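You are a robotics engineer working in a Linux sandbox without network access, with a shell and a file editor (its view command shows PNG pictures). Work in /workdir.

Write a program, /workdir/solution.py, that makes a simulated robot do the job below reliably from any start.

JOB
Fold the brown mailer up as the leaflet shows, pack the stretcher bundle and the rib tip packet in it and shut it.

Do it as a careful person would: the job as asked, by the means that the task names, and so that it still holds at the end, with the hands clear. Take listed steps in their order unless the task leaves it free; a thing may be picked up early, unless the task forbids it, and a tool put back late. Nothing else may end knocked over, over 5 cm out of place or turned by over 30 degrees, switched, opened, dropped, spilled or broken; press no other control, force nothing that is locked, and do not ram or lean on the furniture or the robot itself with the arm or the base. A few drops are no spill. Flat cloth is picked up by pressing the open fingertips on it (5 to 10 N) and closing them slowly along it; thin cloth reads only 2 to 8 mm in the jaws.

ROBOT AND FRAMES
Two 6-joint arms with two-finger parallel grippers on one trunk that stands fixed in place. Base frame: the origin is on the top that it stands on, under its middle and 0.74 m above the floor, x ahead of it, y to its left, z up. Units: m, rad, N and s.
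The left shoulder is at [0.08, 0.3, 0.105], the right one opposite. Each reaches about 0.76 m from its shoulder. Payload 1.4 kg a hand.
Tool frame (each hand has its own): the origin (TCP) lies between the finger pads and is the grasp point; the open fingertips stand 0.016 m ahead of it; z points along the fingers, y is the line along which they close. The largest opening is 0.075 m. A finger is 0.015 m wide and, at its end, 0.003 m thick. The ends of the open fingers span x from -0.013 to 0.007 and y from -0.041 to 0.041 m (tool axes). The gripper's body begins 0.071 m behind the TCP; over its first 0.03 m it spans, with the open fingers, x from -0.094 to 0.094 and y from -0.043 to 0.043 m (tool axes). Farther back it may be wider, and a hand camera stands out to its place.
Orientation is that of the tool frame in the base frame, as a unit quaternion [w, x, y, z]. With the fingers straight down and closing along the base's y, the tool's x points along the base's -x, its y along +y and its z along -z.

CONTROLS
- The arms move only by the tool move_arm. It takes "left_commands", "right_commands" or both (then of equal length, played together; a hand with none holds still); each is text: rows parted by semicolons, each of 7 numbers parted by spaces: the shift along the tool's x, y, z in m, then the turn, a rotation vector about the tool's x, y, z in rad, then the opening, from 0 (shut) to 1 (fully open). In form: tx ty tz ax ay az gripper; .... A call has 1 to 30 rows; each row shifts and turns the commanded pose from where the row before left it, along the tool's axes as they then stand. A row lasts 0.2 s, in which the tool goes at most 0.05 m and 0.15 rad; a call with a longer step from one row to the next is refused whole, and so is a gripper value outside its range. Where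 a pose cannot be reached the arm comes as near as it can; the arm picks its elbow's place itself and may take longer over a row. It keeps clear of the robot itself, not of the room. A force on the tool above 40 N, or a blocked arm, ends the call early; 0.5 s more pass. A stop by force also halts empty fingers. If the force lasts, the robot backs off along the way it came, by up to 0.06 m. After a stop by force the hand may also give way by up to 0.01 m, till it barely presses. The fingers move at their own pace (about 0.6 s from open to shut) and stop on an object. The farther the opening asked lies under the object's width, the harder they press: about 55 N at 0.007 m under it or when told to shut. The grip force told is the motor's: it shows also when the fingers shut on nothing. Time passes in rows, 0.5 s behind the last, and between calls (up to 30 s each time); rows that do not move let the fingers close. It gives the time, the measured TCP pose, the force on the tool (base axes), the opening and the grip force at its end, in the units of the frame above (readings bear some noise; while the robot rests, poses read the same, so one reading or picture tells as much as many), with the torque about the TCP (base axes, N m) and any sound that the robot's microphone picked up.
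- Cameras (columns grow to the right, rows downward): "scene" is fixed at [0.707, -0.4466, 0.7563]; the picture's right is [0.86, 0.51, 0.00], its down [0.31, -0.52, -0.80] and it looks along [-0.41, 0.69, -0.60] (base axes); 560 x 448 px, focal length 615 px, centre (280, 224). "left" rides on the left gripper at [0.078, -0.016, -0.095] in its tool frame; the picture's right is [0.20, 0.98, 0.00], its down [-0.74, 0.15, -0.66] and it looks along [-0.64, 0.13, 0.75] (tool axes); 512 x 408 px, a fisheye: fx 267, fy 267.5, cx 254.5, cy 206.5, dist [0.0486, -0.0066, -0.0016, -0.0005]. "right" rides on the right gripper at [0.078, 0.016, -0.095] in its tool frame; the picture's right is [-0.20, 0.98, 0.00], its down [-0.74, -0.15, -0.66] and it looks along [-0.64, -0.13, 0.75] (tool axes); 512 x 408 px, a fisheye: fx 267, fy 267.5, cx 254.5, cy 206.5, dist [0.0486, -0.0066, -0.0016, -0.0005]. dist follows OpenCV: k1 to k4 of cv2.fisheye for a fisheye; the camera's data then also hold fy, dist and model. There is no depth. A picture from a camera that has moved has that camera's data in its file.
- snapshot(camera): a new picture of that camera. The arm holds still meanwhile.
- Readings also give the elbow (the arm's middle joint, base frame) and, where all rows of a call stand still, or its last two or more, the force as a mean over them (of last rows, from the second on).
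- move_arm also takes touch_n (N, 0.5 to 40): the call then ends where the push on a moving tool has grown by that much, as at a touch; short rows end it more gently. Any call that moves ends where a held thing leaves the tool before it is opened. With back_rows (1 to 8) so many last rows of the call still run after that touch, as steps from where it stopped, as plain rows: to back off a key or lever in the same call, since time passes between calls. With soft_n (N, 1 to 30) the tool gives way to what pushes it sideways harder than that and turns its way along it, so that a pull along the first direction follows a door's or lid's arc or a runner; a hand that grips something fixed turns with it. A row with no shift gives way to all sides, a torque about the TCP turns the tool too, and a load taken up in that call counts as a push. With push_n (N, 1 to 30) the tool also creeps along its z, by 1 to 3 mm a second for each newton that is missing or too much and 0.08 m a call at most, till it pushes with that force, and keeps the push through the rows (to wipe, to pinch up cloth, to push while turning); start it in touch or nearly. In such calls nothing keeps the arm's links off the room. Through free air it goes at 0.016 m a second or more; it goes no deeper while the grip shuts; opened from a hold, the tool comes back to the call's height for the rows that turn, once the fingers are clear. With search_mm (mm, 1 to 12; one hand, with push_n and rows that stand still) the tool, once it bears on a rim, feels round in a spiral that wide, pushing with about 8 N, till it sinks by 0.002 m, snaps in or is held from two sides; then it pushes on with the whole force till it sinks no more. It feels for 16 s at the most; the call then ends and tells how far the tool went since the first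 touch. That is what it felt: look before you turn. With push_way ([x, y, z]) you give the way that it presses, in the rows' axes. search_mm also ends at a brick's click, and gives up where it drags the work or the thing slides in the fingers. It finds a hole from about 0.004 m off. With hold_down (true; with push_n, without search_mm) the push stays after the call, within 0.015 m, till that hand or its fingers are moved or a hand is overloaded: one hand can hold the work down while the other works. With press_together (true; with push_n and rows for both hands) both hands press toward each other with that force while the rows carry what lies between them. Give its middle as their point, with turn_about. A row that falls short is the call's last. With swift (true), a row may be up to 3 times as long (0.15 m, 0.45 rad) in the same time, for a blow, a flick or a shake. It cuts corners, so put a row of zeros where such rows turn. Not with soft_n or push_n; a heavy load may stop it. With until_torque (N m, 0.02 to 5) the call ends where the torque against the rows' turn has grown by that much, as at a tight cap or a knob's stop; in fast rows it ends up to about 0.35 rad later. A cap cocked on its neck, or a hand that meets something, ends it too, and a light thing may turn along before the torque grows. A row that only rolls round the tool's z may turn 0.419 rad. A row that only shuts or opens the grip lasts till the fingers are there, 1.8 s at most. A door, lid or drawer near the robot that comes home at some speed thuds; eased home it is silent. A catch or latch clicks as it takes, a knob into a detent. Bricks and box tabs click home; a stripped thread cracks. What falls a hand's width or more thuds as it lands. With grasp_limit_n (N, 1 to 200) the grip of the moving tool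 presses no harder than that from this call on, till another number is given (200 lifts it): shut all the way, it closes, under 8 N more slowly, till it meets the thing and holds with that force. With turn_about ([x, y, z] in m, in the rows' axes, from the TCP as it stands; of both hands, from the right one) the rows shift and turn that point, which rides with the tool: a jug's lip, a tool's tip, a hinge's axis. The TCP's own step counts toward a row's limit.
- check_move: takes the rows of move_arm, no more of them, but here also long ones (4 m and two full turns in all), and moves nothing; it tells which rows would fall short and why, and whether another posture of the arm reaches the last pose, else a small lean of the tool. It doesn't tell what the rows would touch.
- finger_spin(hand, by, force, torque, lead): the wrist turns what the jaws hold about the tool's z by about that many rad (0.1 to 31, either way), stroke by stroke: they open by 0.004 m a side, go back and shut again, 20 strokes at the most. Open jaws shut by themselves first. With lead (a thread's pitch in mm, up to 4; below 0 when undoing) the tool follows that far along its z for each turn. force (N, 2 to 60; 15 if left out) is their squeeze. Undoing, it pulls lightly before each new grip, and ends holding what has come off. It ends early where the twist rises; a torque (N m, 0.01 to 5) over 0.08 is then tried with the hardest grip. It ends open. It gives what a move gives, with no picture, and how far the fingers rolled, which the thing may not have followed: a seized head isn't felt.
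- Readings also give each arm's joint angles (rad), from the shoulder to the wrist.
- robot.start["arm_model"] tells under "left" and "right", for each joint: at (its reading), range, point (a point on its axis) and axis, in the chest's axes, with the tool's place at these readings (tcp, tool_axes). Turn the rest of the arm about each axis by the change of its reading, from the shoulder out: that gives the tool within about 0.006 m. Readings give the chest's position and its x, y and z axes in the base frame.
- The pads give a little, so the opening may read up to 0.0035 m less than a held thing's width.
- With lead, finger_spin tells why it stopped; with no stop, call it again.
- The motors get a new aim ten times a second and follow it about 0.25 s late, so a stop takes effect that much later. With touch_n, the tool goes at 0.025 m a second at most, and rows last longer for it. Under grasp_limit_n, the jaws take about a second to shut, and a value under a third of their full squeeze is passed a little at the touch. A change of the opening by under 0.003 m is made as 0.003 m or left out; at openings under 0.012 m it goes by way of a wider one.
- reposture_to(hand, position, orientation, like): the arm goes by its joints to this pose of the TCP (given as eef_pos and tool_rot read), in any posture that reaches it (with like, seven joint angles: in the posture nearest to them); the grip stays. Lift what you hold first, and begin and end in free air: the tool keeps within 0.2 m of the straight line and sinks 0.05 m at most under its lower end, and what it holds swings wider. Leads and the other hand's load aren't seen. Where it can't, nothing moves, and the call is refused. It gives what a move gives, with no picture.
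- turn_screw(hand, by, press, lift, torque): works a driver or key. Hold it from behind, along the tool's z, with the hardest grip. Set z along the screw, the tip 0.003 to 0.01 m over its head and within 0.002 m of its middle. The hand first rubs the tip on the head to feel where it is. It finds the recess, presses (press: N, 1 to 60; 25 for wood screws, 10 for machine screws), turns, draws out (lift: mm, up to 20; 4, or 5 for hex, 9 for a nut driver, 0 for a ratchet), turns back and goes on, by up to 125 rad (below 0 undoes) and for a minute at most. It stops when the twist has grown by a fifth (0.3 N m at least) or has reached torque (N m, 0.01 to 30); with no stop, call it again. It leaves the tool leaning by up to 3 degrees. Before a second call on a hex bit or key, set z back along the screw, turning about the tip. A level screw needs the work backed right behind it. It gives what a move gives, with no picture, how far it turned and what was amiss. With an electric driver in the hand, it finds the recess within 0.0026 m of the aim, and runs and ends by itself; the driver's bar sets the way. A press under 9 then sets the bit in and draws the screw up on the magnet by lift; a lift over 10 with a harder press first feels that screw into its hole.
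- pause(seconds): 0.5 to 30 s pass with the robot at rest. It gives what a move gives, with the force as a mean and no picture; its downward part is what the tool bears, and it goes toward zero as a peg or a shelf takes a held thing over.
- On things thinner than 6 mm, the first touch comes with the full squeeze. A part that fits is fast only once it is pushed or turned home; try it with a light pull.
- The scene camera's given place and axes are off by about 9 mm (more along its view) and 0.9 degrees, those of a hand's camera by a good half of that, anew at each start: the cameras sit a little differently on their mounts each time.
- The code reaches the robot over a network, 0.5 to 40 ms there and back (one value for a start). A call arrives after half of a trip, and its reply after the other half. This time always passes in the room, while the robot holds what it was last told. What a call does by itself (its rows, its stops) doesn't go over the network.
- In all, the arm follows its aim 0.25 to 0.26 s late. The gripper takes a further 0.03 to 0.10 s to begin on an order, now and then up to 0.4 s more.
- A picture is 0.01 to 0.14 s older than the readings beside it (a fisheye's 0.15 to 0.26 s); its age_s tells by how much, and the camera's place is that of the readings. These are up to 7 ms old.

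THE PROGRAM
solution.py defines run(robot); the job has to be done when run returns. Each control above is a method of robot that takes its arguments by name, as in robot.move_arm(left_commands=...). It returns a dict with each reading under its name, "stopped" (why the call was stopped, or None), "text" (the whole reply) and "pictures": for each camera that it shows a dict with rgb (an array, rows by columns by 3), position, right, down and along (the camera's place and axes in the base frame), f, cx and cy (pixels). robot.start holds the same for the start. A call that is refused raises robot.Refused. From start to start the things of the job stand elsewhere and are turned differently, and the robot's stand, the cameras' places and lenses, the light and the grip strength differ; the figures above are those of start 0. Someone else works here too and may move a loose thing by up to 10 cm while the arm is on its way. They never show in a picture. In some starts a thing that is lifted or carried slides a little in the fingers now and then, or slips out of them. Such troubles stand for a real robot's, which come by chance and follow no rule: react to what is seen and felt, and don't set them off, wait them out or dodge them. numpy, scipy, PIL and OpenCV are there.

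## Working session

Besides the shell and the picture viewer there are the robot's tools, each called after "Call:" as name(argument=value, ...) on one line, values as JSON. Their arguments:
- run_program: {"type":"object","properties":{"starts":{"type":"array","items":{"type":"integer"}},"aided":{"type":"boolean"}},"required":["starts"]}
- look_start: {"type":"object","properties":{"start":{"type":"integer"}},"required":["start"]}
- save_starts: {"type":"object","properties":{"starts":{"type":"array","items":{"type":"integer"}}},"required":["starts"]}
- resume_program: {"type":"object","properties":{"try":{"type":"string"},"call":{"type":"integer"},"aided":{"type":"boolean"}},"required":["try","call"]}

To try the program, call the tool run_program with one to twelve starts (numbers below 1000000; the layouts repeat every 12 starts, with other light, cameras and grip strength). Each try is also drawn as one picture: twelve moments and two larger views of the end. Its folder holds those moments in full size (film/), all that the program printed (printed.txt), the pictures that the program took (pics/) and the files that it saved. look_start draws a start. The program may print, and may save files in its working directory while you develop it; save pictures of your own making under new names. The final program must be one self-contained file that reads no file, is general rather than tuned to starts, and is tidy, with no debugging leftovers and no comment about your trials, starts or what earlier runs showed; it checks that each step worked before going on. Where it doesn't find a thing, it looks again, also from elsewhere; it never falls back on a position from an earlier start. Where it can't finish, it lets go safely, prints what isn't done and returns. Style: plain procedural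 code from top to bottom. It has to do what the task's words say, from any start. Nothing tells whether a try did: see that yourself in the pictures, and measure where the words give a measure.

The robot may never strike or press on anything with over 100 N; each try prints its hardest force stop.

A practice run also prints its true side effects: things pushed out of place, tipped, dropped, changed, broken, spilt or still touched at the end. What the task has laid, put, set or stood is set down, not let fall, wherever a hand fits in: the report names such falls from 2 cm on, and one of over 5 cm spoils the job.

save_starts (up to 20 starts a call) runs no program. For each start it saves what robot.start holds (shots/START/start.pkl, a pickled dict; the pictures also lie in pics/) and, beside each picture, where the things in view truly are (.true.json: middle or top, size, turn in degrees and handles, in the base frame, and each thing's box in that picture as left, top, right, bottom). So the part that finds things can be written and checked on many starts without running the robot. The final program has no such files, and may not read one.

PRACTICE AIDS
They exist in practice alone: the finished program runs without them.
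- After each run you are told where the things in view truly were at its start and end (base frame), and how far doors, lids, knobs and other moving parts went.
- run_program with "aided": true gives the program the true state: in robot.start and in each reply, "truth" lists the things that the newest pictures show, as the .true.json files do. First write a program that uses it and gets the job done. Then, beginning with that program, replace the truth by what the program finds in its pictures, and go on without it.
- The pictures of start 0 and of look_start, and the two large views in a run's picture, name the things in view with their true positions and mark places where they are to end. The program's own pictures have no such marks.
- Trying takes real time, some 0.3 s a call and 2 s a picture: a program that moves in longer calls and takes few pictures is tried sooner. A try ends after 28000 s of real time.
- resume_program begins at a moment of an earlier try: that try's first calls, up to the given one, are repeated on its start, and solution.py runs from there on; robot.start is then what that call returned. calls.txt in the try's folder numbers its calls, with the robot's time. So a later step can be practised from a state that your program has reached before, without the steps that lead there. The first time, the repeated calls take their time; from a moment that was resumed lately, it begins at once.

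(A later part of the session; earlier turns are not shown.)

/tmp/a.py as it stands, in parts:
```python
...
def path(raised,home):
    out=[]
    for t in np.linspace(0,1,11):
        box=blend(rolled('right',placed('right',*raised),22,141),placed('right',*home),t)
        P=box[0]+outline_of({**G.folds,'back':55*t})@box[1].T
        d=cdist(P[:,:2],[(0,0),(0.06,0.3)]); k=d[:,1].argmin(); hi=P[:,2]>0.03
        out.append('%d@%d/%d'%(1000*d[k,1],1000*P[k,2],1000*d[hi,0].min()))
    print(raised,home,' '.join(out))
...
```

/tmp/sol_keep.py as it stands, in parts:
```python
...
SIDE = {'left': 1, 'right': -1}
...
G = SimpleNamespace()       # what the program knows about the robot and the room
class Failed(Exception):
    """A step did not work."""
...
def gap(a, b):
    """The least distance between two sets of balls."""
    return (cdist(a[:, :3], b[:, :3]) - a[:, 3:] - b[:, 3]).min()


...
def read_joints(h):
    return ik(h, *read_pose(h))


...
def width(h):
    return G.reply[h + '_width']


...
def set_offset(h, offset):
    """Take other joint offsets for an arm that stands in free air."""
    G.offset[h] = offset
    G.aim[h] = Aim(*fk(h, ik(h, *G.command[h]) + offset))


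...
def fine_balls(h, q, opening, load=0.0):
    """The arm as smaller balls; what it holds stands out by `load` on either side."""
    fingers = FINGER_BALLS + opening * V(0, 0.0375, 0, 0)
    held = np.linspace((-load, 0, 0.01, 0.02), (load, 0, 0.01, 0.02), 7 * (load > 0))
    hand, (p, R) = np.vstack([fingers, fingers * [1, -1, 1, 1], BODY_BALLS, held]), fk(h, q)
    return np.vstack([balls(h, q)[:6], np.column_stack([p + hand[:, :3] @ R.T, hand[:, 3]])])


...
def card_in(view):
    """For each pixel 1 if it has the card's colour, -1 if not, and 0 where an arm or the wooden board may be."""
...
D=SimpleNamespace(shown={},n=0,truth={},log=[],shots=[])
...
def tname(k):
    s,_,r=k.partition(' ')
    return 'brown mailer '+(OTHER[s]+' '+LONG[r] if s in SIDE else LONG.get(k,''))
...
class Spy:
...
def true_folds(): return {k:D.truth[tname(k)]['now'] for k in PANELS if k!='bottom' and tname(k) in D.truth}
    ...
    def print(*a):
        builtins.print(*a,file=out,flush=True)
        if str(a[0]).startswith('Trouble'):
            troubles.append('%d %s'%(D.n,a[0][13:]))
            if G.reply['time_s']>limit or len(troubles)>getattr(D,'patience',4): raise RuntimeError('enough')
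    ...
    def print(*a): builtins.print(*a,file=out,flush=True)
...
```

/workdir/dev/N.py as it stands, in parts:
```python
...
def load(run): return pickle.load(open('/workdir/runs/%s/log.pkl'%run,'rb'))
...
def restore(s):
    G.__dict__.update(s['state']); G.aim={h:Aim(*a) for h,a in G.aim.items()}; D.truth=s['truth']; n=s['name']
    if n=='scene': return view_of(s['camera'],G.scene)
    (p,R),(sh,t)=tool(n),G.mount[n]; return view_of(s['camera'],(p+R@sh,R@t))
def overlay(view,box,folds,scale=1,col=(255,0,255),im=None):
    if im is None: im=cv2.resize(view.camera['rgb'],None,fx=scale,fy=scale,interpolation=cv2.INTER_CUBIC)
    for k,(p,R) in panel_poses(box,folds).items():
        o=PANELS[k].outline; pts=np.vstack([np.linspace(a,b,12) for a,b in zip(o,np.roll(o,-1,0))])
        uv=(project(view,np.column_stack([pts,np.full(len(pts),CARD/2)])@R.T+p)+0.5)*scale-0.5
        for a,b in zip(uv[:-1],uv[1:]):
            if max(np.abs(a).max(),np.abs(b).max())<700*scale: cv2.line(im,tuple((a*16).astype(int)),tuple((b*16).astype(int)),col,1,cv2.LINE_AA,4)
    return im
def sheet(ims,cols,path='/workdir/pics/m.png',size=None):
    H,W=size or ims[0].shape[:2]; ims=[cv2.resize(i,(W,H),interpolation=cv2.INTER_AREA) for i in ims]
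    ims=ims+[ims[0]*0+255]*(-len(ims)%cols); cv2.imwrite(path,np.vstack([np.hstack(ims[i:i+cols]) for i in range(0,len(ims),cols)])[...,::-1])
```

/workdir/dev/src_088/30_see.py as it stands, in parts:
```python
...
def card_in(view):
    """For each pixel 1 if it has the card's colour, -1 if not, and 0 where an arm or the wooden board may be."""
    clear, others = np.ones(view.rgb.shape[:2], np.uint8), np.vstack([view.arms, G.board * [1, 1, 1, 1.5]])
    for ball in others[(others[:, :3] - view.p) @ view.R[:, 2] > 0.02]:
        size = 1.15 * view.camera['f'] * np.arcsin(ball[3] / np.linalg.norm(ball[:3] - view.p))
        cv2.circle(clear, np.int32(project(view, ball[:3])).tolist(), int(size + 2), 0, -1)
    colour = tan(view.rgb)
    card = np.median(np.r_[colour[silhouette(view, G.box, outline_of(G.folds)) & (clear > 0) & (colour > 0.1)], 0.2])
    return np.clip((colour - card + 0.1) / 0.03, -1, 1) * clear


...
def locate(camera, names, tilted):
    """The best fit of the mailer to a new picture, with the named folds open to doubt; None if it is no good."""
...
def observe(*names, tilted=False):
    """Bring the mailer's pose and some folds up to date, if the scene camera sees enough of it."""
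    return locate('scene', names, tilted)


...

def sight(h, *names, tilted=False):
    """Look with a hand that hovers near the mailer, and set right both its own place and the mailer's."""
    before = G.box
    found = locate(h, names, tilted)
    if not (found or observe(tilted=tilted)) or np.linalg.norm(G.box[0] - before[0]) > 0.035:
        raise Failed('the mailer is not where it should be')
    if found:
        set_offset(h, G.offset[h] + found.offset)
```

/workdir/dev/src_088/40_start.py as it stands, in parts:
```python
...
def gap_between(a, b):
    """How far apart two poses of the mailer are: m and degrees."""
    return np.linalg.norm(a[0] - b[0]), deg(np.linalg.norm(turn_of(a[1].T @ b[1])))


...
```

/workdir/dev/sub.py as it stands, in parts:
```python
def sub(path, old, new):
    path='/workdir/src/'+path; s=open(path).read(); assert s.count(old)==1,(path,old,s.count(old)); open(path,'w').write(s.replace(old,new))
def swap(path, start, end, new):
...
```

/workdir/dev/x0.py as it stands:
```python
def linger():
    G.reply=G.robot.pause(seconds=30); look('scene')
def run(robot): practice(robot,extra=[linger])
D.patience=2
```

```bash
cd /workdir && grep -B14 -A6 "Trouble with the right ears" runs/088_start73/log.txt | cut -c1-230; echo; grep -B26 -A3 "Trouble with the tuck" runs/088_start85/log.txt | cut -c1-200; cat src/60_sides.py
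```

```text
174 follow [0. 0. 0.] box 261,-38,0 th 29 | | l tip [ 1 83 35] err [-1 -2  7] 2deg w34.9
175 follow [-0.2 -0.3 -3.1] box 261,-38,0 th 29 |Liw=60 | l tip [ 2 90 33] err [-1 -2  5] 1deg w21.8
177 squeezed 40N box 263,-38,0 th 28 |Lfe=90 Lwt=71 Liw=109 | l tip [ 3 95 36] err [ 0 -1  5] 1deg w8.6
179 rubbed 38N box 263,-38,0 th 28 | | l tip [ 4 97 32] err [1 2 4] 0deg w8.6
180 rubbed 39N box 263,-38,0 th 28 | | l tip [ 3 98 28] err [1 3 0] 1deg w8.6
182 opened box 262,-38,0 th 28 | | l tip [ 4 94 34] err [ 1 -1  6] 1deg w16.6
184 squeezed 60N box 262,-38,0 th 28 |fw=86 | l tip [ 4 95 34] err [ 1 -1  3] 1deg w8.3
  ! 186 heard click, click
186 rubbed 11N box 262,-38,0 th 28 |Lwt=82 Liw=98 | l tip [ 5 96 29] err [2 1 1] 0deg w9.3
188 opened box 263,-38,0 th 28 | | l tip [ 4 95 32] err [1 0 4] 1deg w16.3
   194 S 286/330 m0.03 moved 5 err [ 2 -4  0] 0.3 
194 == 4 the left side wall done t=481 box 262,-37,0 th 28 |fw=88? bw=87? Lfe=90? Lbe=90? Low=90? Lwt=82? Liw=97? Rfe=-13
   place [ 10. -60.   0.] -5 -62
   196 L 108/133 m0.17 moved 44 err [-41 -13   0] -33.6  dq [-0.1 -0.1 -0.2 -0.5  0.4  1.9]
Trouble with the right ears: the mailer is not where it should be.
196 FAILED box 262,-37,0 th 28 |fw=88 bw=87 Lfe=90 Lbe=90 Low=90 Lwt=82 Liw=97 Rfe=-13 | l tip [ 46 115  88] err [ 2  1 -1] 1deg w37.1 | r tip [  68 -462  110] err [ 2  1 -5] 1deg w33.9
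   202 S 292/334 m0.02 moved 44 err [ 2 -4  0] 0.4 
   place [ 10. -60.   0.] -5 -62
   204 L NOT FOUND 160/207 m0.29 160/206 m0.29 63/94 m0.19
   205 S 195/227 m0.03 moved 1 err [ 2 -3  0] 0.3 
206 before pinch box 262,-37,0 th 28 | | l tip [56 44 38] err [1 2 5] 1deg w37.1

   place [ 10. -20.   0.] -5 -36
   331 R 227/283 m0.03 moved 1 err [-1  2  0] 0.3  dq [-0.1 -0.1 -0.1 -0.1 -0.3  0.5]
332 before pinch box 258,-67,0 th 3 | | r tip [ 58 -42  37] err [3 1 5] 1deg w37.4
   335 S 210/274 m0.11 moved 8 err [0 2 0] -0.4 
   339 S 297/372 m0.09 moved 2 err [0 2 0] -0.6 
   341 R 137/174 m0.12 moved 4 err [-1  5  0] -0.7  dq [-0.1 -0.1 -0.2 -0.2 -0.5 -0.4]
342 before pinch box 257,-25,0 th 10 | | r tip [-50 -64 117] err [ 3 -2  1] 1deg w33.4
344 lid held box 259,-25,0 th 10 |Rlw=2 | r tip [-51 -64 115] err [ 3 -2 -1] 1deg w2.0
   346 L 125/165 m0.02 moved 4 err [-4 -2  0] -0.2  dq [-0.1 -0.1  0.   0.4  0.6  0. ]
348 tuck box 266,-27,0 th 7 |bw=91 l=2 lt=21 | l tip [-51  37 204] err [-8  2  8] 2deg w66.0
349 follow [0. 0. 0.] box 266,-27,0 th 6 |lt=25 | l tip [-55  34 193] err [-15   0  13] 4deg w69.6
   tuck angle 59 r 41
350 follow [ 3.6 -1.3 -4.5] box 268,-28,0 th 5 |lt=19 | l tip [-58  30 177] err [-13  -5  12] 5deg w69.2
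   tuck angle 79 r 28
351 follow [ 4.5 -1.  -5.3] box 269,-28,0 th 5 | | l tip [-60  30 172] err [-11  -5  12] 4deg w69.2
   tuck angle 90 r 26
352 follow [ 4.5 -0.9 -5.3] box 269,-28,0 th 5 | | l tip [-61  29 171] err [-10  -5  17] 5deg w69.4
   tuck angle 91 r 25
353 follow [ 4.  -1.2 -5.6] box 269,-28,0 th 5 | | l tip [-61  28 168] err [-8 -6 19] 5deg w69.6
   tuck angle 97 r 25
354 follow [ 3.5 -1.5 -5.9] box 269,-28,0 th 5 |lt=17 | l tip [-62  28 167] err [-6 -6 23] 5deg w69.6
   tuck angle 99 r 24
355 follow [ 2.9 -2.  -6.1] box 269,-28,0 th 5 |lt=22 | l tip [-73  33 143] err [-12  -2   3] 3deg w69.6
   tuck angle 156 r 31
356 follow [ 4.2 -1.3 -5.5] box 269,-28,0 th 5 | | l tip [-72  32 141] err [-8 -2  5] 3deg w69.6
   tuck angle 158 r 32
Trouble with the tuck flap: the finger did not get round with the tuck flap.
362 FAILED box 262,-25,0 th 9 |fw=90? bw=90? lt=7? Lfe=90 Lbe=90? Low=90 Lwt=82 Liw=97? Rfe=90? Rbe=90? Row=90 Rwt=81 Riw=98 | l tip [ 82 536 116] err [ 2 -1  1] 1deg w55.4 | r tip [ -97 -480  110] er
   365 S 305/373 m0.10 moved 8 err [0 1 0] -0.2 lt+7
   place [ 10. -20.   0.] -5 -36


# ---------------------------------------------------------------- the side walls

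def pointing(heading, elevation, roll):
    """Tool axes with the fingers pointing down at `elevation` toward a heading, their broad side `roll` right of up."""
    z = V(cosd(elevation) * cosd(heading), cosd(elevation) * sind(heading), -sind(elevation))
    right = V(sind(heading), -cosd(heading), 0)
    return frame(z, np.cross(cosd(roll) * np.cross(right, z) + sind(roll) * right, z))


def ear_way(h, wall):
    """The aims with which the shut fingertips push an ear round its crease, nearly flat against its wall."""
    s, height, radius = (1, 28, 34) if wall == 'front' else (-1, np.interp(G.folds['back'], (75, 88), (23, 27)), 31.5)
    R = pointing(78, 40, 0) if s > 0 else pointing(136, 54, -155)
    hinge = V(s * (54 + height / np.tan(rad(G.folds[wall]))), -97.3, height)
    aims = []
    for angle in (-30 if s > 0 else -26, 0, 30, 60, 90, 115, 140, 158, 172):
        out, ahead = V(-s * sind(angle), -cosd(angle), 0), V(-s * cosd(angle), sind(angle), 0)
        point = hinge + (radius + 8 * (angle < 0)) * out - 4 * ahead
        aims.append(on_box(h, point, R, 0.0, 290 / radius * spring(max(angle, 0)) * ahead, tip=TIP))
    return aims


def holding(g, box=None, press=8.0):
    """The aim of the hand that holds the front wall upright."""
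    return on_front(g, 88, -50, 35, press=press, box=box)


def hold_at(g, box):
    """Slide the mailer to a place by its front wall and hold it down there."""
    if G.holder == OTHER[g]:
        leave(G.holder)
    if not G.holder:
        take(g, lambda: holding(g, press=0)._replace(grip=0.5))
        G.holder = g
    go(g, holding(g, press=0), *(holding(g, blend(G.box, box, t), 0) for t in (0.33, 0.67, 1)), holding(g, box), step=0.02)
    check_pinch(g)
    G.box = box
    observe()


def set_down_at(g, box):
    """Leave the mailer at a place."""
    shift, turn = gap_between(G.box, box)
    if shift > 0.015 or turn > 6:
        hold_at(g, box)
    if G.holder:
        leave(G.holder)
        observe()


def beside(h, aim, out, up):
    """An aim shifted out to the hand's own side of the mailer, and up (mm)."""
    return shifted(aim, G.box[1] @ V(0, out * SIDE[h], up) / 1000)


def fold_ear(h, wall):
    swing(h, beside(h, ear_way(h, wall)[0], 70, 24))
    sight(h)
    way = ear_way(h, wall)
    go(h, way[0], step=0.02)
    st('at ear', h)
    go(h, *way[1:], step=0.01)
    st('ear', h)
    square = way[4]._replace(force=ZERO)
    go(h, way[6]._replace(force=way[6].force / 2), square, beside(h, square, 70, 24), step=0.015)
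    G.folds['%s %s ear' % (h, wall)] = 90


# The inner fingertip's way round a side flap: its x, y and z and the opening (mm), the fingers' elevation and
# their tilt toward the front wall (degrees), and the push along y and z (N).
SCOOP = ((6, -245, 22, 0, 30, 0, 0, 0), (6, -197, 18, 0, 30, 0, 0, 0), (6, -180, 68, 0, 30, 0, 1, 1),
         (6, -160, 85, 20, 32, 0, 1, 1), (6, -145, 93, 42, 35, 0, 1, 0.5), (6, -128, 98, 62, 39, 0, 1.2, 0.5),
         (6, -100, 100, 62, 46, 0, 1.5, 0), (6, -76, 95, 62, 48, 0, 1.5, -1), (6, -64, 87, 56, 50, 0, 0.5, -1.5),
         (6, -62, 75, 50, 62, 0, 0.5, -2), (6, -190, 100, 62, 52, 0, 0, 0))
OVER = ((8, -180, 88, 62, 68, 18, 0, 0), (8, -145, 90, 62, 64, 18, 0.5, 0), (8, -112, 100, 62, 56, 18, 1.2, 0),
        (8, -76, 95, 62, 52, 18, 1.5, -1))
OVER_CURLED = ((8, -150, 92, 70, 42, 18, 0, 0), (8, -120, 92, 70, 41, 18, 0, 0), (8, -88, 92, 70, 41, 18, 1.5, 0),
               (8, -57, 92, 68, 44, 18, 2.5, 0))
DOWN = ((8, -64, 86, 55, 52, 18, 0.5, -1.5), (8, -62, 73, 48, 65, 18, 0.5, -2), (6, -62, 55, 43, 80, 15, 0.5, -3),
        (4, -64, 38, 40, 90, 10, 0, -2), (3, -68, 28, 35, 90, 7, 0, -1), (3, -81, 28, 22, 90, 7, 0, 0))


def roll_aim(h, x, y, z, opening, elevation, tilt, *push):
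    R = Ry(rad(tilt)) @ pointing(np.interp(elevation, (40, 60), (85, 90)), elevation, 90)
    return on_box(h, (x, y, z), R, opening / 75, V(0, *push), tip=TIP + opening / 2000 * Y)


def side_place(h):
    """Where a hand can fold the ears and the flap on its own side."""
    box = placed(h, min(0.26, G.edge - 0.08), *((0.09, 10) if h == G.first else (0.03, 15)))
    aims = [beside(h, ear_way(h, wall)[k], out, out / 3) for wall in ('front', 'back') for k, out in ((0, 70), (0, 0), (4, 70), (4, 0), (8, 0))]
    aims += [beside(h, roll_aim(h, *SCOOP[k]), 0, up) for k, up in ((0, 45), (0, 0), (9, 0), (-1, 0))]
    return find_place(box, [(OTHER[h], holding(OTHER[h]))] + [(h, aim) for aim in aims])


def fold_ears(h):
    hold_at(OTHER[h], side_place(h))
    fold_ear(h, 'front')
    fold_ear(h, 'back')
    park(h)
    if h == G.first:
        G.folds['back'] = 56
    expect({h + ' front ear': 90, h + ' back ear': 90})


def lift_flap(h):
    """Get under the side flap while the other hand tips the mailer, and curl it, so that it stays up by itself."""
    g, G.heard = OTHER[h], ''
    if min(G.folds[h + ' front ear'], G.folds[h + ' back ear']) < 60:
        fold_ears(h)
    hold_at(g, side_place(h))
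    swing(h, beside(h, roll_aim(h, *SCOOP[0]), 0, 45))
    level = G.box
    sight(h)
    way = [roll_aim(h, *point) for point in SCOOP]
    go(g, holding(g, level, 0), holding(g, rolled(h, level, 17, 141 if h == G.first else 101), 0.5), step=0.015)
    st('rolled', g)
    go(h, *way[:2], step=0.015)
    go(g, holding(g, level), step=0.015)
    st('level', h, g)
    go(h, *way[2:-1], step=0.013)
    st('curl', h)
    go(h, *way[8:5:-1], way[-1], step=0.015)
    park(h)
    G.folds[h + ' top'] = 30
    expect({h + ' outer': 48})


def tip_on_box(h):
    """Where the middle between the fingertips is in the mailer's frame (mm), written for the right hand."""
    (p, R), (c, B) = tool(h), G.box
    return for_hand(h, 1000 * B.T @ (p + R @ TIP - c), R)[0]


def on_wall(h, y, z, opening, push=0):
    """The aim with the fingers astride a side wall."""
    return roll_aim(h, 3, y + opening / 2, z, opening, 90, 7, 0, -push)


def squeeze(h):
    """Squeeze the inner wall upright. Its tabs scrape over the floor and stick, so the grip is eased and renewed."""
    go(h, on_wall(h, -96, 31, 0), step=0.01)
    for _ in range(6):
        set_grip(h, 0, grasp_limit_n=200)
        st('squeezed %.0fN' % G.reply[h + '_gripper_force'], h)
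        if width(h) < 0.011:
            return
        set_grip(h, 0, grasp_limit_n=8)
        st('eased %.0fN' % G.reply[h + '_gripper_force'], h)


def seat_tabs(h):
    """Squeeze the side wall and rub it down with a light grip, until its tabs click."""
    for _ in range(4):
        squeeze(h)
        wall = tip_on_box(h)[1]
        set_grip(h, 0, grasp_limit_n=13)
        for push in (23, 30):
            if 'click' not in G.heard and width(h) < 0.012:
                go(h, *[on_wall(h, wall, 28, 0, push)] * 2, step=0.005)
                st('rubbed %.0fN' % G.reply[h + '_gripper_force'], h)
        go(h, on_wall(h, wall, 28, 0), step=0.01)
        set_grip(h, 0.22, grasp_limit_n=200)
        st('opened', h)
        if 'click' in G.heard:
            break
    go(h, on_wall(h, wall, 31, 23), on_wall(h, wall, 88, 24), step=0.02)


def on_far_ear(h, angle, grip=None, press=0.0):
    """The aim that pinches the hand's own back ear from above, with the back wall at `angle`."""
    up, inward = V(-cosd(angle), 0, sind(angle)), V(sind(angle), 0, cosd(angle))
    R = frame(sind(39) * Y - cosd(39) * up, inward)
    return on_box(h, V(-54, -126, 1.5) + 44 * up, R, grip, -press * Z, np.cross(0.035 * Y - 0.042 * up, -press * Z))


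def roll_way(h):
    return [roll_aim(h, *point) for point in (OVER if G.folds[h + ' inner'] < 40 else OVER_CURLED) + DOWN]


def rolling_work(h):
    way = roll_way(h)
    return [(h, aim) for aim in (backed(way[0], 0.03), *way[::3], on_wall(h, -96, 28, 0, 30))]


def square_back(g):
    """Hold the back wall upright, since its ear would else keep the first side wall from clicking home."""
    work = [(g, holding(g)), (g, backed(on_far_ear(g, 55), 0.06)), (g, on_far_ear(g, 88)), *rolling_work(OTHER[g])]
    set_down_at(g, find_place(placed(g, min(0.28, G.edge - 0.04), -0.035, 27), work))
    take(g, lambda: on_far_ear(g, G.folds['back'], 0.5), 'back', distance=0.06)
    G.holder = g
    go(g, *(on_far_ear(g, a, press=6) for a in np.linspace(G.folds['back'], 89, 4)), step=0.015)
    st('square', g)
    G.folds['back'] = 87
    observe()


def roll_flap(h):
    """Roll the side flap over the ears, until the fingers stand astride the wall."""
    g = OTHER[h]
    if h == G.first:
        square_back(g)
    else:
        hold_at(g, find_place(side_place(h), [(g, holding(g)), *rolling_work(h)]))
    swing(h, backed(roll_way(h)[0], 0.03))
    sight(h)
    way = roll_way(h)
    go(h, *way[:4], step=0.013)
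    st('over', h)
    go(h, *way[4:9], step=0.01)
    st('astride', h)
    follow(h, way[8:])
    if tip_on_box(h)[2] > 45:
        raise Failed('the fingers did not get astride the side wall')
    G.folds[h + ' outer'] = 90
    if h != G.first:
        leave(g)


def lock_side(h):
    """Roll the side flap in and press its tabs home."""
    if 'click' not in G.heard:
        roll_flap(h)
        G.folds.update({h + ' outer': 51, h + ' top': 52, h + ' inner': 63})
        seat_tabs(h)
        if 'click' not in G.heard:
            raise Failed('the side wall did not click home')
    G.folds.update({h + ' outer': 90, h + ' top': 83, h + ' inner': 97, 'back': 88})
    park(h)
    if G.holder:
        leave(G.holder)
    observe()
```

```bash
cd /workdir && ls runs/088_start85/pics | wc -l; ls runs/088_start85/pics | sed -n '95,135p' | tr '\n' ' '; cat dev/c5.py; cd dev; python3 - <<'E'
import sys; sys.path.insert(0,'/workdir/dev')
from N import *
np.set_printoptions(linewidth=220,suppress=True,precision=3)
for run,n0,n1 in (('088_start85',346,357),('088_start70',334,341)):
  L=load(run); restore([s for s in L['shots'] if s['n']==n0][0])
  for e in L['log']:
    if n0<e['n']<n1:
        G.reply=e['r']; D.truth=e['truth']; F=true_folds(); b={h:fine_balls(h,read_joints(h)+G.offset[h],width(h)/.075) for h in SIDE}
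        print(e['n'],'gap',round(1000*gap(*b.values())),'F',e['r']['left_contact_force'],e['r']['right_contact_force'],'tuck',F['tuck'],e['truth'][tname('tuck')]['n'],F['lid'],F['back'],F['left wing'],F['right wing'],read_joints('left'))
E
```

```text
202
228_right.json 228_right.png 234_right.json 234_right.png 241_scene.json 241_scene.png 243_scene.json 243_scene.png 245_right.json 245_right.png 252_scene.json 252_scene.png 254_scene.json 254_scene.png 256_right.json 256_right.png 281_scene.json 281_scene.png 282_scene.json 282_scene.png 284_right.json 284_right.png 288_scene.json 288_scene.png 293_scene.json 293_scene.png 295_right.json 295_right.png 302_right.json 302_right.png 308_right.json 308_right.png 310_scene.json 310_scene.png 311_scene.json 311_scene.png 314_right.json 314_right.png 318_scene.json 318_scene.png 322_scene.json import sys,re
for run in sys.argv[1:]:
    t=open('/workdir/runs/%s/log.txt'%run).read(); t=t[t.rfind('lid held'):]; t=t[:t.find('== 10')]
    x0=None; print(run[-3:],end=' ')
    for m in re.finditer(r'follow \[(.*?)\] box (\d+).*?th (-?\d+).*?\|(.*?)\|.*?err \[(.*?)\].*\n.*angle (-?\d+) r (\d+)',t):
        x0=x0 or int(m[2]); e=m[5].split()
        print('a%s/r%s e%s,%s b%+d %s'%(m[6],m[7],e[0],e[2],int(m[2])-x0,m[4].strip().replace('=','')),end=' | ')
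    print()
347 gap 85 F [2.2, -3.0, 3.5] [1.1, -2.1, 10.3] tuck 0.0 347 -0.3 90.0 -0.3 2.2 [ 1.236 -0.245  1.745  0.957  1.46  -0.07 ]
348 gap 89 F [-4.4, -2.4, 7.6] [3.3, 1.7, 9.9] tuck 20.7 348 2.1 90.8 -0.3 2.2 [ 1.031 -0.22   1.742  0.94   1.293 -0.237]
349 gap 82 F [-4.6, -1.7, 11.9] [2.2, 3.2, 9.1] tuck 24.9 349 2.2 91.0 -0.3 2.2 [ 1.029 -0.232  1.803  0.883  1.263 -0.242]
350 gap 74 F [-5.2, 0.2, 11.4] [1.9, 4.1, 9.6] tuck 19.2 350 3.3 91.2 -0.3 2.0 [ 1.042 -0.243  1.883  0.8    1.258 -0.241]
351 gap 73 F [-6.0, 0.3, 13.2] [3.8, 2.6, 9.4] tuck 19.2 351 3.4 91.2 -0.3 2.0 [ 1.053 -0.249  1.91   0.777  1.271 -0.237]
352 gap 73 F [-6.0, 2.5, 14.6] [2.7, 3.2, 8.6] tuck 18.8 352 3.4 91.2 -0.3 2.0 [ 1.058 -0.262  1.93   0.755  1.276 -0.237]
353 gap 73 F [-5.2, 3.2, 15.8] [2.3, 2.1, 8.7] tuck 17.8 353 3.4 91.2 -0.3 2.0 [ 1.069 -0.274  1.958  0.723  1.293 -0.228]
354 gap 74 F [-3.9, 4.7, 16.0] [2.3, 1.9, 9.5] tuck 17.1 354 3.4 91.2 -0.3 2.0 [ 1.079 -0.28   1.968  0.712  1.31  -0.219]
355 gap 71 F [-5.2, -0.1, 10.3] [3.6, 2.5, 8.9] tuck 22.2 355 3.0 91.2 -0.3 2.3 [ 1.105 -0.264  2.024  0.697  1.313 -0.203]
356 gap 71 F [-3.6, -1.1, 11.1] [2.5, 2.5, 9.1] tuck 21.9 356 3.0 91.2 -0.3 2.3 [ 1.115 -0.265  2.033  0.685  1.333 -0.195]
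335 gap 88 F [1.1, -3.4, 4.6] [1.4, 0.2, 7.7] tuck -0.6 335 1.1 89.7 -0.3 -0.8 [ 1.206 -0.283  1.776  1.015  1.482 -0.153]
336 gap 91 F [-5.1, 0.2, 9.6] [0.8, 4.2, 6.1] tuck 26.1 336 3.2 90.8 -0.3 -0.6 [ 0.997 -0.25   1.77   1.003  1.314 -0.323]
337 gap 86 F [-2.0, -0.4, 9.2] [0.8, 3.9, 6.5] tuck 58.0 337 3.2 90.8 -0.3 -0.5 [ 0.978 -0.258  1.844  0.924  1.319 -0.339]
338 gap 79 F [0.9, -2.0, 8.1] [1.0, 2.7, 6.2] tuck 99.5 338 2.8 90.8 -0.3 -0.5 [ 0.992 -0.264  1.934  0.846  1.348 -0.34 ]
339 gap 77 F [0.6, -2.0, 8.0] [1.4, 3.3, 8.0] tuck 110.3 339 2.1 90.8 -0.3 -0.7 [ 1.008 -0.27   1.959  0.827  1.363 -0.329]
340 gap 80 F [0.6, 0.5, 3.1] [1.4, -0.1, 8.0] tuck 120.0 340 1.4 90.1 -0.3 -1.6 [ 1.013 -0.272  1.992  0.821  1.377 -0.325]
```

```bash
cd /workdir/dev && cat c4.py && python3 - <<'E'
import sys; sys.path.insert(0,'/workdir/dev')
from N import *
L=load('088_start73'); ims=[]
for n in (196,204):
    s=[s for s in L['shots'] if s['n']==n][0]; view=restore(s); card=card_in(view)
    ims+=[overlay(view,G.box,G.folds),np.uint8(np.repeat(card[...,None],3,2)*127+128)]
sheet(ims,2)
E
```

```text
import sys
from N import *
import N
ims=[]
for a in sys.argv[1:]:
    run,n=a.split(':'); L=load(run); s=[s for s in L['shots'] if s['n']==int(n)][0]; restore(s)
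    G.robot=SimpleNamespace(snapshot=lambda camera:dict(pictures={camera:s['camera']}))
    f=N._locate(*s['obs']); h=s['name']
    if h in SIDE and f: G.offset[h]=G.offset[h]+f.offset
    ims.append(overlay(look(h),G.box,f.folds if f else G.folds,1.5))
    if f: print(a,{k:round(v) for k,v in f.folds.items() if k in('lid','tuck','back')},{k:round(v) for k,v in true_folds().items() if k in('lid','tuck','back')})
sheet(ims,2,size=(612,768))
```

View /workdir/pics/m.png

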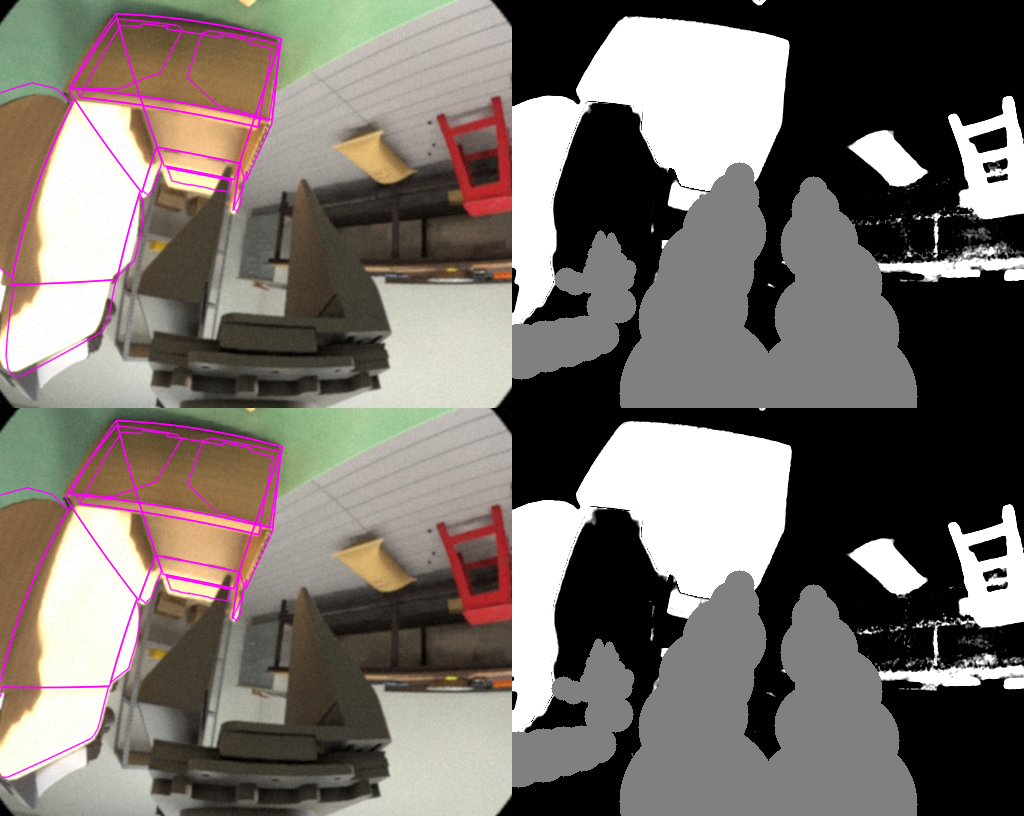

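```bash
cd /workdir/dev && python3 - <<'E'
from sub import *
f='30_see.py'
sub(f,'''    """For each pixel 1 if it has the card's colour, -1 if not, and 0 where an arm or the wooden board may be."""
    clear, others = np.ones(view.rgb.shape[:2], np.uint8), np''','''    """For each pixel 1 if it has the card's colour, -1 if not, and 0 where glare, an arm or the board may hide it."""
    clear, others = np.uint8(view.rgb[..., :2].min(-1) < 243), np''')
s=open('/workdir/src/'+f).read(); s=s[:s.index('def sight(')]+'''def sight(h, *names, tilted=False):
    """Look with a hand that hovers near the mailer, and set right both its own place and the mailer's.

    What it sees far from where it is expected, the scene camera has to decide."""
    box, folds = G.box, dict(G.folds)
    found = locate(h, names, tilted)
    shift, turn = gap_between(box, G.box)
    if found and shift < 0.025 and turn < 9:
        return set_offset(h, G.offset[h] + found.offset)
    seen, G.box, G.folds = G.box, box, folds
    if not observe(tilted=tilted):
        G.box = seen
    elif gap_between(box, G.box)[0] < 0.03:
        return
    raise Failed('the mailer is not where it should be')
'''
open('/workdir/src/'+f,'w').write(s)
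E
grep -n "def gap_between" -A4 ../src/*.py; cat ../src/40_start.py; grep -h -E "^ +[0-9]+ [LR] .*moved" ../runs/08[5-8]_start*/log.txt | sed -E 's/.*moved ([0-9]+).*/\1/' | sort -n | awk '{a[NR]=$1} END{print NR, a[int(NR*.5)],a[int(NR*.95)],a[int(NR*.99)]; for(i=NR-12;i<=NR;i++) printf "%s ",a[i]}'
```

```text
../src/40_start.py:3:def gap_between(a, b):
../src/40_start.py-4-    """How far apart two poses of the mailer are: m and degrees."""
../src/40_start.py-5-    return np.linalg.norm(a[0] - b[0]), deg(np.linalg.norm(turn_of(a[1].T @ b[1])))
../src/40_start.py-6-
../src/40_start.py-7-
# ---------------------------------------------------------------- getting ready

def gap_between(a, b):
    """How far apart two poses of the mailer are: m and degrees."""
    return np.linalg.norm(a[0] - b[0]), deg(np.linalg.norm(turn_of(a[1].T @ b[1])))


def best_parking(h, camera):
    """How far an arm has to swing out, so as not to hide the work from a camera."""
    points = np.stack(np.meshgrid(np.linspace(0.1, 0.4, 10), np.linspace(-0.3, 0.3, 20), (0, 0.1)), -1).reshape(-1, 3)

    def shown(angle):
        arm = fine_balls(h, ik(h, *out_of_the_way(h, angle)[:2]), 1.0)
        return unhidden(SimpleNamespace(p=np.array(camera['position']), arms=arm), points).mean() - angle / 4000

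    return max(range(50, 101, 10), key=shown)


def wake(robot):
    G.robot, G.reply, G.heard = robot, robot.start, ''
    G.scene, G.edge, G.box, G.folds, G.goods = None, 0.5, None, dict.fromkeys(PANELS, 0), {}
    G.holder, G.carried, G.board = None, None, np.zeros((1, 4))
    G.offset, G.calibrated = ({h: np.zeros(6) for h in SIDE} for _ in range(2))
    G.grip = {h: 1.0 for h in SIDE}
    G.command = {h: read_pose(h) for h in SIDE}
    G.aim = {h: Aim(*read_pose(h)) for h in SIDE}
    G.mount = {h: find_mount(h, robot.start['pictures'][h]) for h in SIDE}
    G.parking = {h: best_parking(h, robot.start['pictures']['scene']) for h in SIDE}
    for h in SIDE:
        anchor(h, parked(h))


def in_sight(h, aim, points):
    """Which points a hand's camera would show from an aim, clear of its own gripper."""
    shift, turn = G.mount[h]
    view = SimpleNamespace(camera=G.robot.start['pictures'][h], p=aim.p + aim.R @ shift, R=aim.R @ turn)
    u, v = project(view, points).T
    return (np.abs(u - 256) < 235) & (v > 15) & (v < 300) & ((v < 200) | (np.abs(u - 256) < 70) | (np.abs(u - 256) > 160))


def survey_aims(h, box, count=6):
    """Poses from which a hand's camera sees much of the blank's outline, in postures as unlike as can be."""
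    points, out, _ = rim_in_room(panel_poses(box, {}), slice(None))
    beside = points + 0.005 * out
    outline = points[(first_hit(panel_poses(box, {}), box[0] + Z, unit(beside - box[0] - Z))[0] < 0)
                     & (beside[:, 0] < G.edge - 0.02)]
    random, found = np.random.default_rng(0), []
    for _ in range(2500):
        p = V(random.uniform(0.19, 0.38), box[0][1] + random.uniform(-0.2, 0.2), random.uniform(0.08, 0.14))
        aim = Aim(p, downward(random.uniform(0, 360), random.uniform(0, 35), random.uniform(0, 360)))
        q = ik(h, aim.p, aim.R)
        joints, axes, _, _ = links(h, q)
        if joints[4, 0] > 0.17 and abs(q[0]) < 1.15 and room(h, aim) > 0.035:
            effect = np.hstack([np.cross(axes, p - joints) / 0.0015, axes / 0.007])
            found.append((in_sight(h, aim, outline).sum(), aim, effect @ effect.T))
    found = sorted(found, key=lambda f: -f[0])[:max(count, len(found) // 4)]
    known, aims = np.eye(6), []
    while found and len(aims) < count:
        _, aim, gain = found.pop(int(np.argmax([np.linalg.slogdet(known + f[2])[1] - sum(
            1 / (0.1 + np.linalg.norm(turn_of(f[1].R.T @ a.R))) for a in aims) for f in found])))
        known = known + gain
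        aims.append(aim)
    return aims


def sighting(h, found):
    """A hand's joint readings, the mailer's pose in its tool frame, and the weights for that pose's errors."""
    (p, R), (c, B) = tool(h), found.box
    lever = np.eye(6)
    lever[:3, 3:] = np.cross(np.eye(3), c - p).T
    spread = 16 * found.spread[:6, :6] + lever @ np.diag([0.0015] * 3 + [0.008] * 3) ** 2 @ lever.T
    return h, read_joints(h), R.T @ (c - p), R.T @ B, np.linalg.inv(np.linalg.cholesky(spread))


def survey(box):
    """Look at the blank with both hands."""
    sightings = []
    for h in SIDE:
        for aim in survey_aims(h, box):
            swing(h, aim)
            G.reply = G.robot.pause(seconds=0.5)
            view = look(h)
            guess = search_blank(view, heading_of(box[1]) + np.arange(-9, 10, 3), box[0])[0]
            found = fit_mailer(view, guess, {}, ANYWHERE, spans=(30, 24, 16, 10, 6, 4, 3, 3))
            if found.support > max(60, 0.7 * found.traced):
                sightings.append(sighting(h, found))
        park(h)
    return sightings


def agree(sightings, box, doubt=0.02):
    """The blank's pose and the joints' offsets with which all sightings agree best."""
    def unpacked(x):
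        return (box[0] + V(x[0], x[1], 0), Rz(x[2]) @ box[1]), {'left': x[3:9], 'right': x[9:15]}

    def errors(x):
        (c, B), offset = unpacked(x)
        found = [x[:3] / doubt, x[3:] / 0.03]
        for h, q, point, axes, weights in sightings:
            p, R = fk(h, q + offset[h])
            found.append(softened(weights @ np.r_[p + R @ point - c, turn_of(R @ axes @ B.T)], 3))
        return np.concatenate(found)

    return unpacked(least_squares(errors, np.zeros(15), x_scale=0.01).x)


def find_blank():
    """A picture of the scene camera and the blank's pose in it. Where it does not show, the arms make way."""
    for angle in (None, 100, 30):
        for h in SIDE if angle else ():
            G.parking[h] = angle
            park(h)
        view = look('scene')
        box, quality = search_blank(view)
        found = fit_mailer(view, box, {}, ANYWHERE, spans=(8, 6, 4, 3, 2))
        if quality > 0.35 and found.support > 60:
            return view, found.box
    raise Failed('the flat mailer is not in view')


def calibrate():
    """Find the joints' offsets, the blank's pose and the scene camera's."""
    for _ in range(4):
        view, before = find_blank()
        G.edge = find_table_edge(view, 0)
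        sightings = survey(levelled(before))
        view, after = find_blank()
        shift, turn = gap_between(before, after)
        if shift < 0.004 and turn < 1 and all(sum(s[0] == h for s in sightings) >= 3 for h in SIDE):
            break
    else:
        raise Failed('the hands could not see the blank lying still')
    G.box, G.calibrated = agree(sightings, levelled(before))
    for h in SIDE:
        set_offset(h, G.calibrated[h])
    turn = G.box[1] @ after[1].T
    G.scene = view.p, view.R = G.box[0] + turn @ (view.p - after[0]), turn @ view.R
    G.edge = find_table_edge(view, G.box[0][1] / 2)
    G.first = 'right' if G.box[0][1] > 0 else 'left'


592 3 9 15
13 13 13 13 14 14 15 15 16 17 37 44 69 
```

```bash
cd /workdir/dev && time python3 dry.py 8 0 1 5 10 2>&1 | cut -c1-900; cat release.py; cd .. && dev/mk dev/x0.py
```

```text
layout 0 edge 0.405  
   places: ['back wall 0,0,0:-4', 'back wall 0,0,0:-4', 'back wall 0,0,0:-4', 'back wall 0,0,0:-4']
layout 1 edge 0.305 
   the right flap: room -1(r:lift_flap)
   the tuck flap: room 3(r:leave) 
   places: ['front wall 0,-20,0:-20', 'front wall 0,-20,0:-21', 'back wall 10,0,-5:-14', 'back wall 10,0,-5:-14', 'back wall 10,0,-5:-14', 'left ears 10,-20,-10:-32', 'left flap 10,-20,-10:-32', 'right ears 0,-60,-5:-62', 'right flap 0,-60,-5:-62', 'first good 10,-100,10:-116', 'second good 10,-20,0:-31', 'tuck flap 10,-20,-5:-33', 'right wing 10,-20,-5:-33', 'left wing 10,-20,-5:-31']
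layout 5 edge 0.308  
   places: ['back wall 0,0,5:-10', 'back wall 0,0,5:-10', 'right flap 10,0,0:-10']
layout 10 edge 0.355  
   places: ['back wall 0,-40,10:-45', 'back wall 20,10,0:-22', 'back wall 0,-40,10:-45', 'back wall 20,10,0:-22', 'back wall 0,-40,10:-45', 'left ears 10,-40,-10:-46', 'left flap 10,-40,-10:-46', 'right ears 0,-40,-5:-41', 'right flap 0,-40,-5:-41', 'first good 0,-30,14:-42', 'second good 10,-10,-19:-42', 'tuck flap 0,-10,0:-10', 'right wing 0,-10,-5:-14', 'left wing 0,-20,0:-20']
"""final build: src without the practice lines"""
import glob,re,subprocess
parts=[]
for f in sorted(glob.glob('/workdir/src/[1-9]*.py')):
    lines=[l for l in open(f).read().split('\n') if not re.match(r"\s*st\(",l) and not l.endswith('# dbg')]
    parts.append('\n'.join(lines).strip('\n'))
s='\n\n\n'.join(parts)+'\n'
assert not re.search(r"\bD\.|dbg|\bst\(|\bsave\(",s)
open('/workdir/solution.py','w').write(s); compile(s,'s','exec'); print(len(s.split('\n')),'lines')
real	0m44.695s
user	0m44.820s
sys	0m0.052s
```

```bash
cd /workdir && ls && cat dev/x0.py && cat dev/release.py && wc -l dev/src/*.py && ls runs | tail -5
```

```text
__pycache__
dev
pics
runs
shots
solution.py
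src
start0
def linger():
    G.reply=G.robot.pause(seconds=30); look('scene')
def run(robot): practice(robot,extra=[linger])
D.patience=2
"""final build: src without the practice lines"""
import glob,re,subprocess
parts=[]
for f in sorted(glob.glob('/workdir/src/[1-9]*.py')):
    lines=[l for l in open(f).read().split('\n') if not re.match(r"\s*st\(",l) and not l.endswith('# dbg')]
    parts.append('\n'.join(lines).strip('\n'))
s='\n\n\n'.join(parts)+'\n'
assert not re.search(r"\bD\.|dbg|\bst\(|\bsave\(",s)
open('/workdir/solution.py','w').write(s); compile(s,'s','exec'); print(len(s.split('\n')),'lines')wc: 'dev/src/*.py': No such file or directory
```

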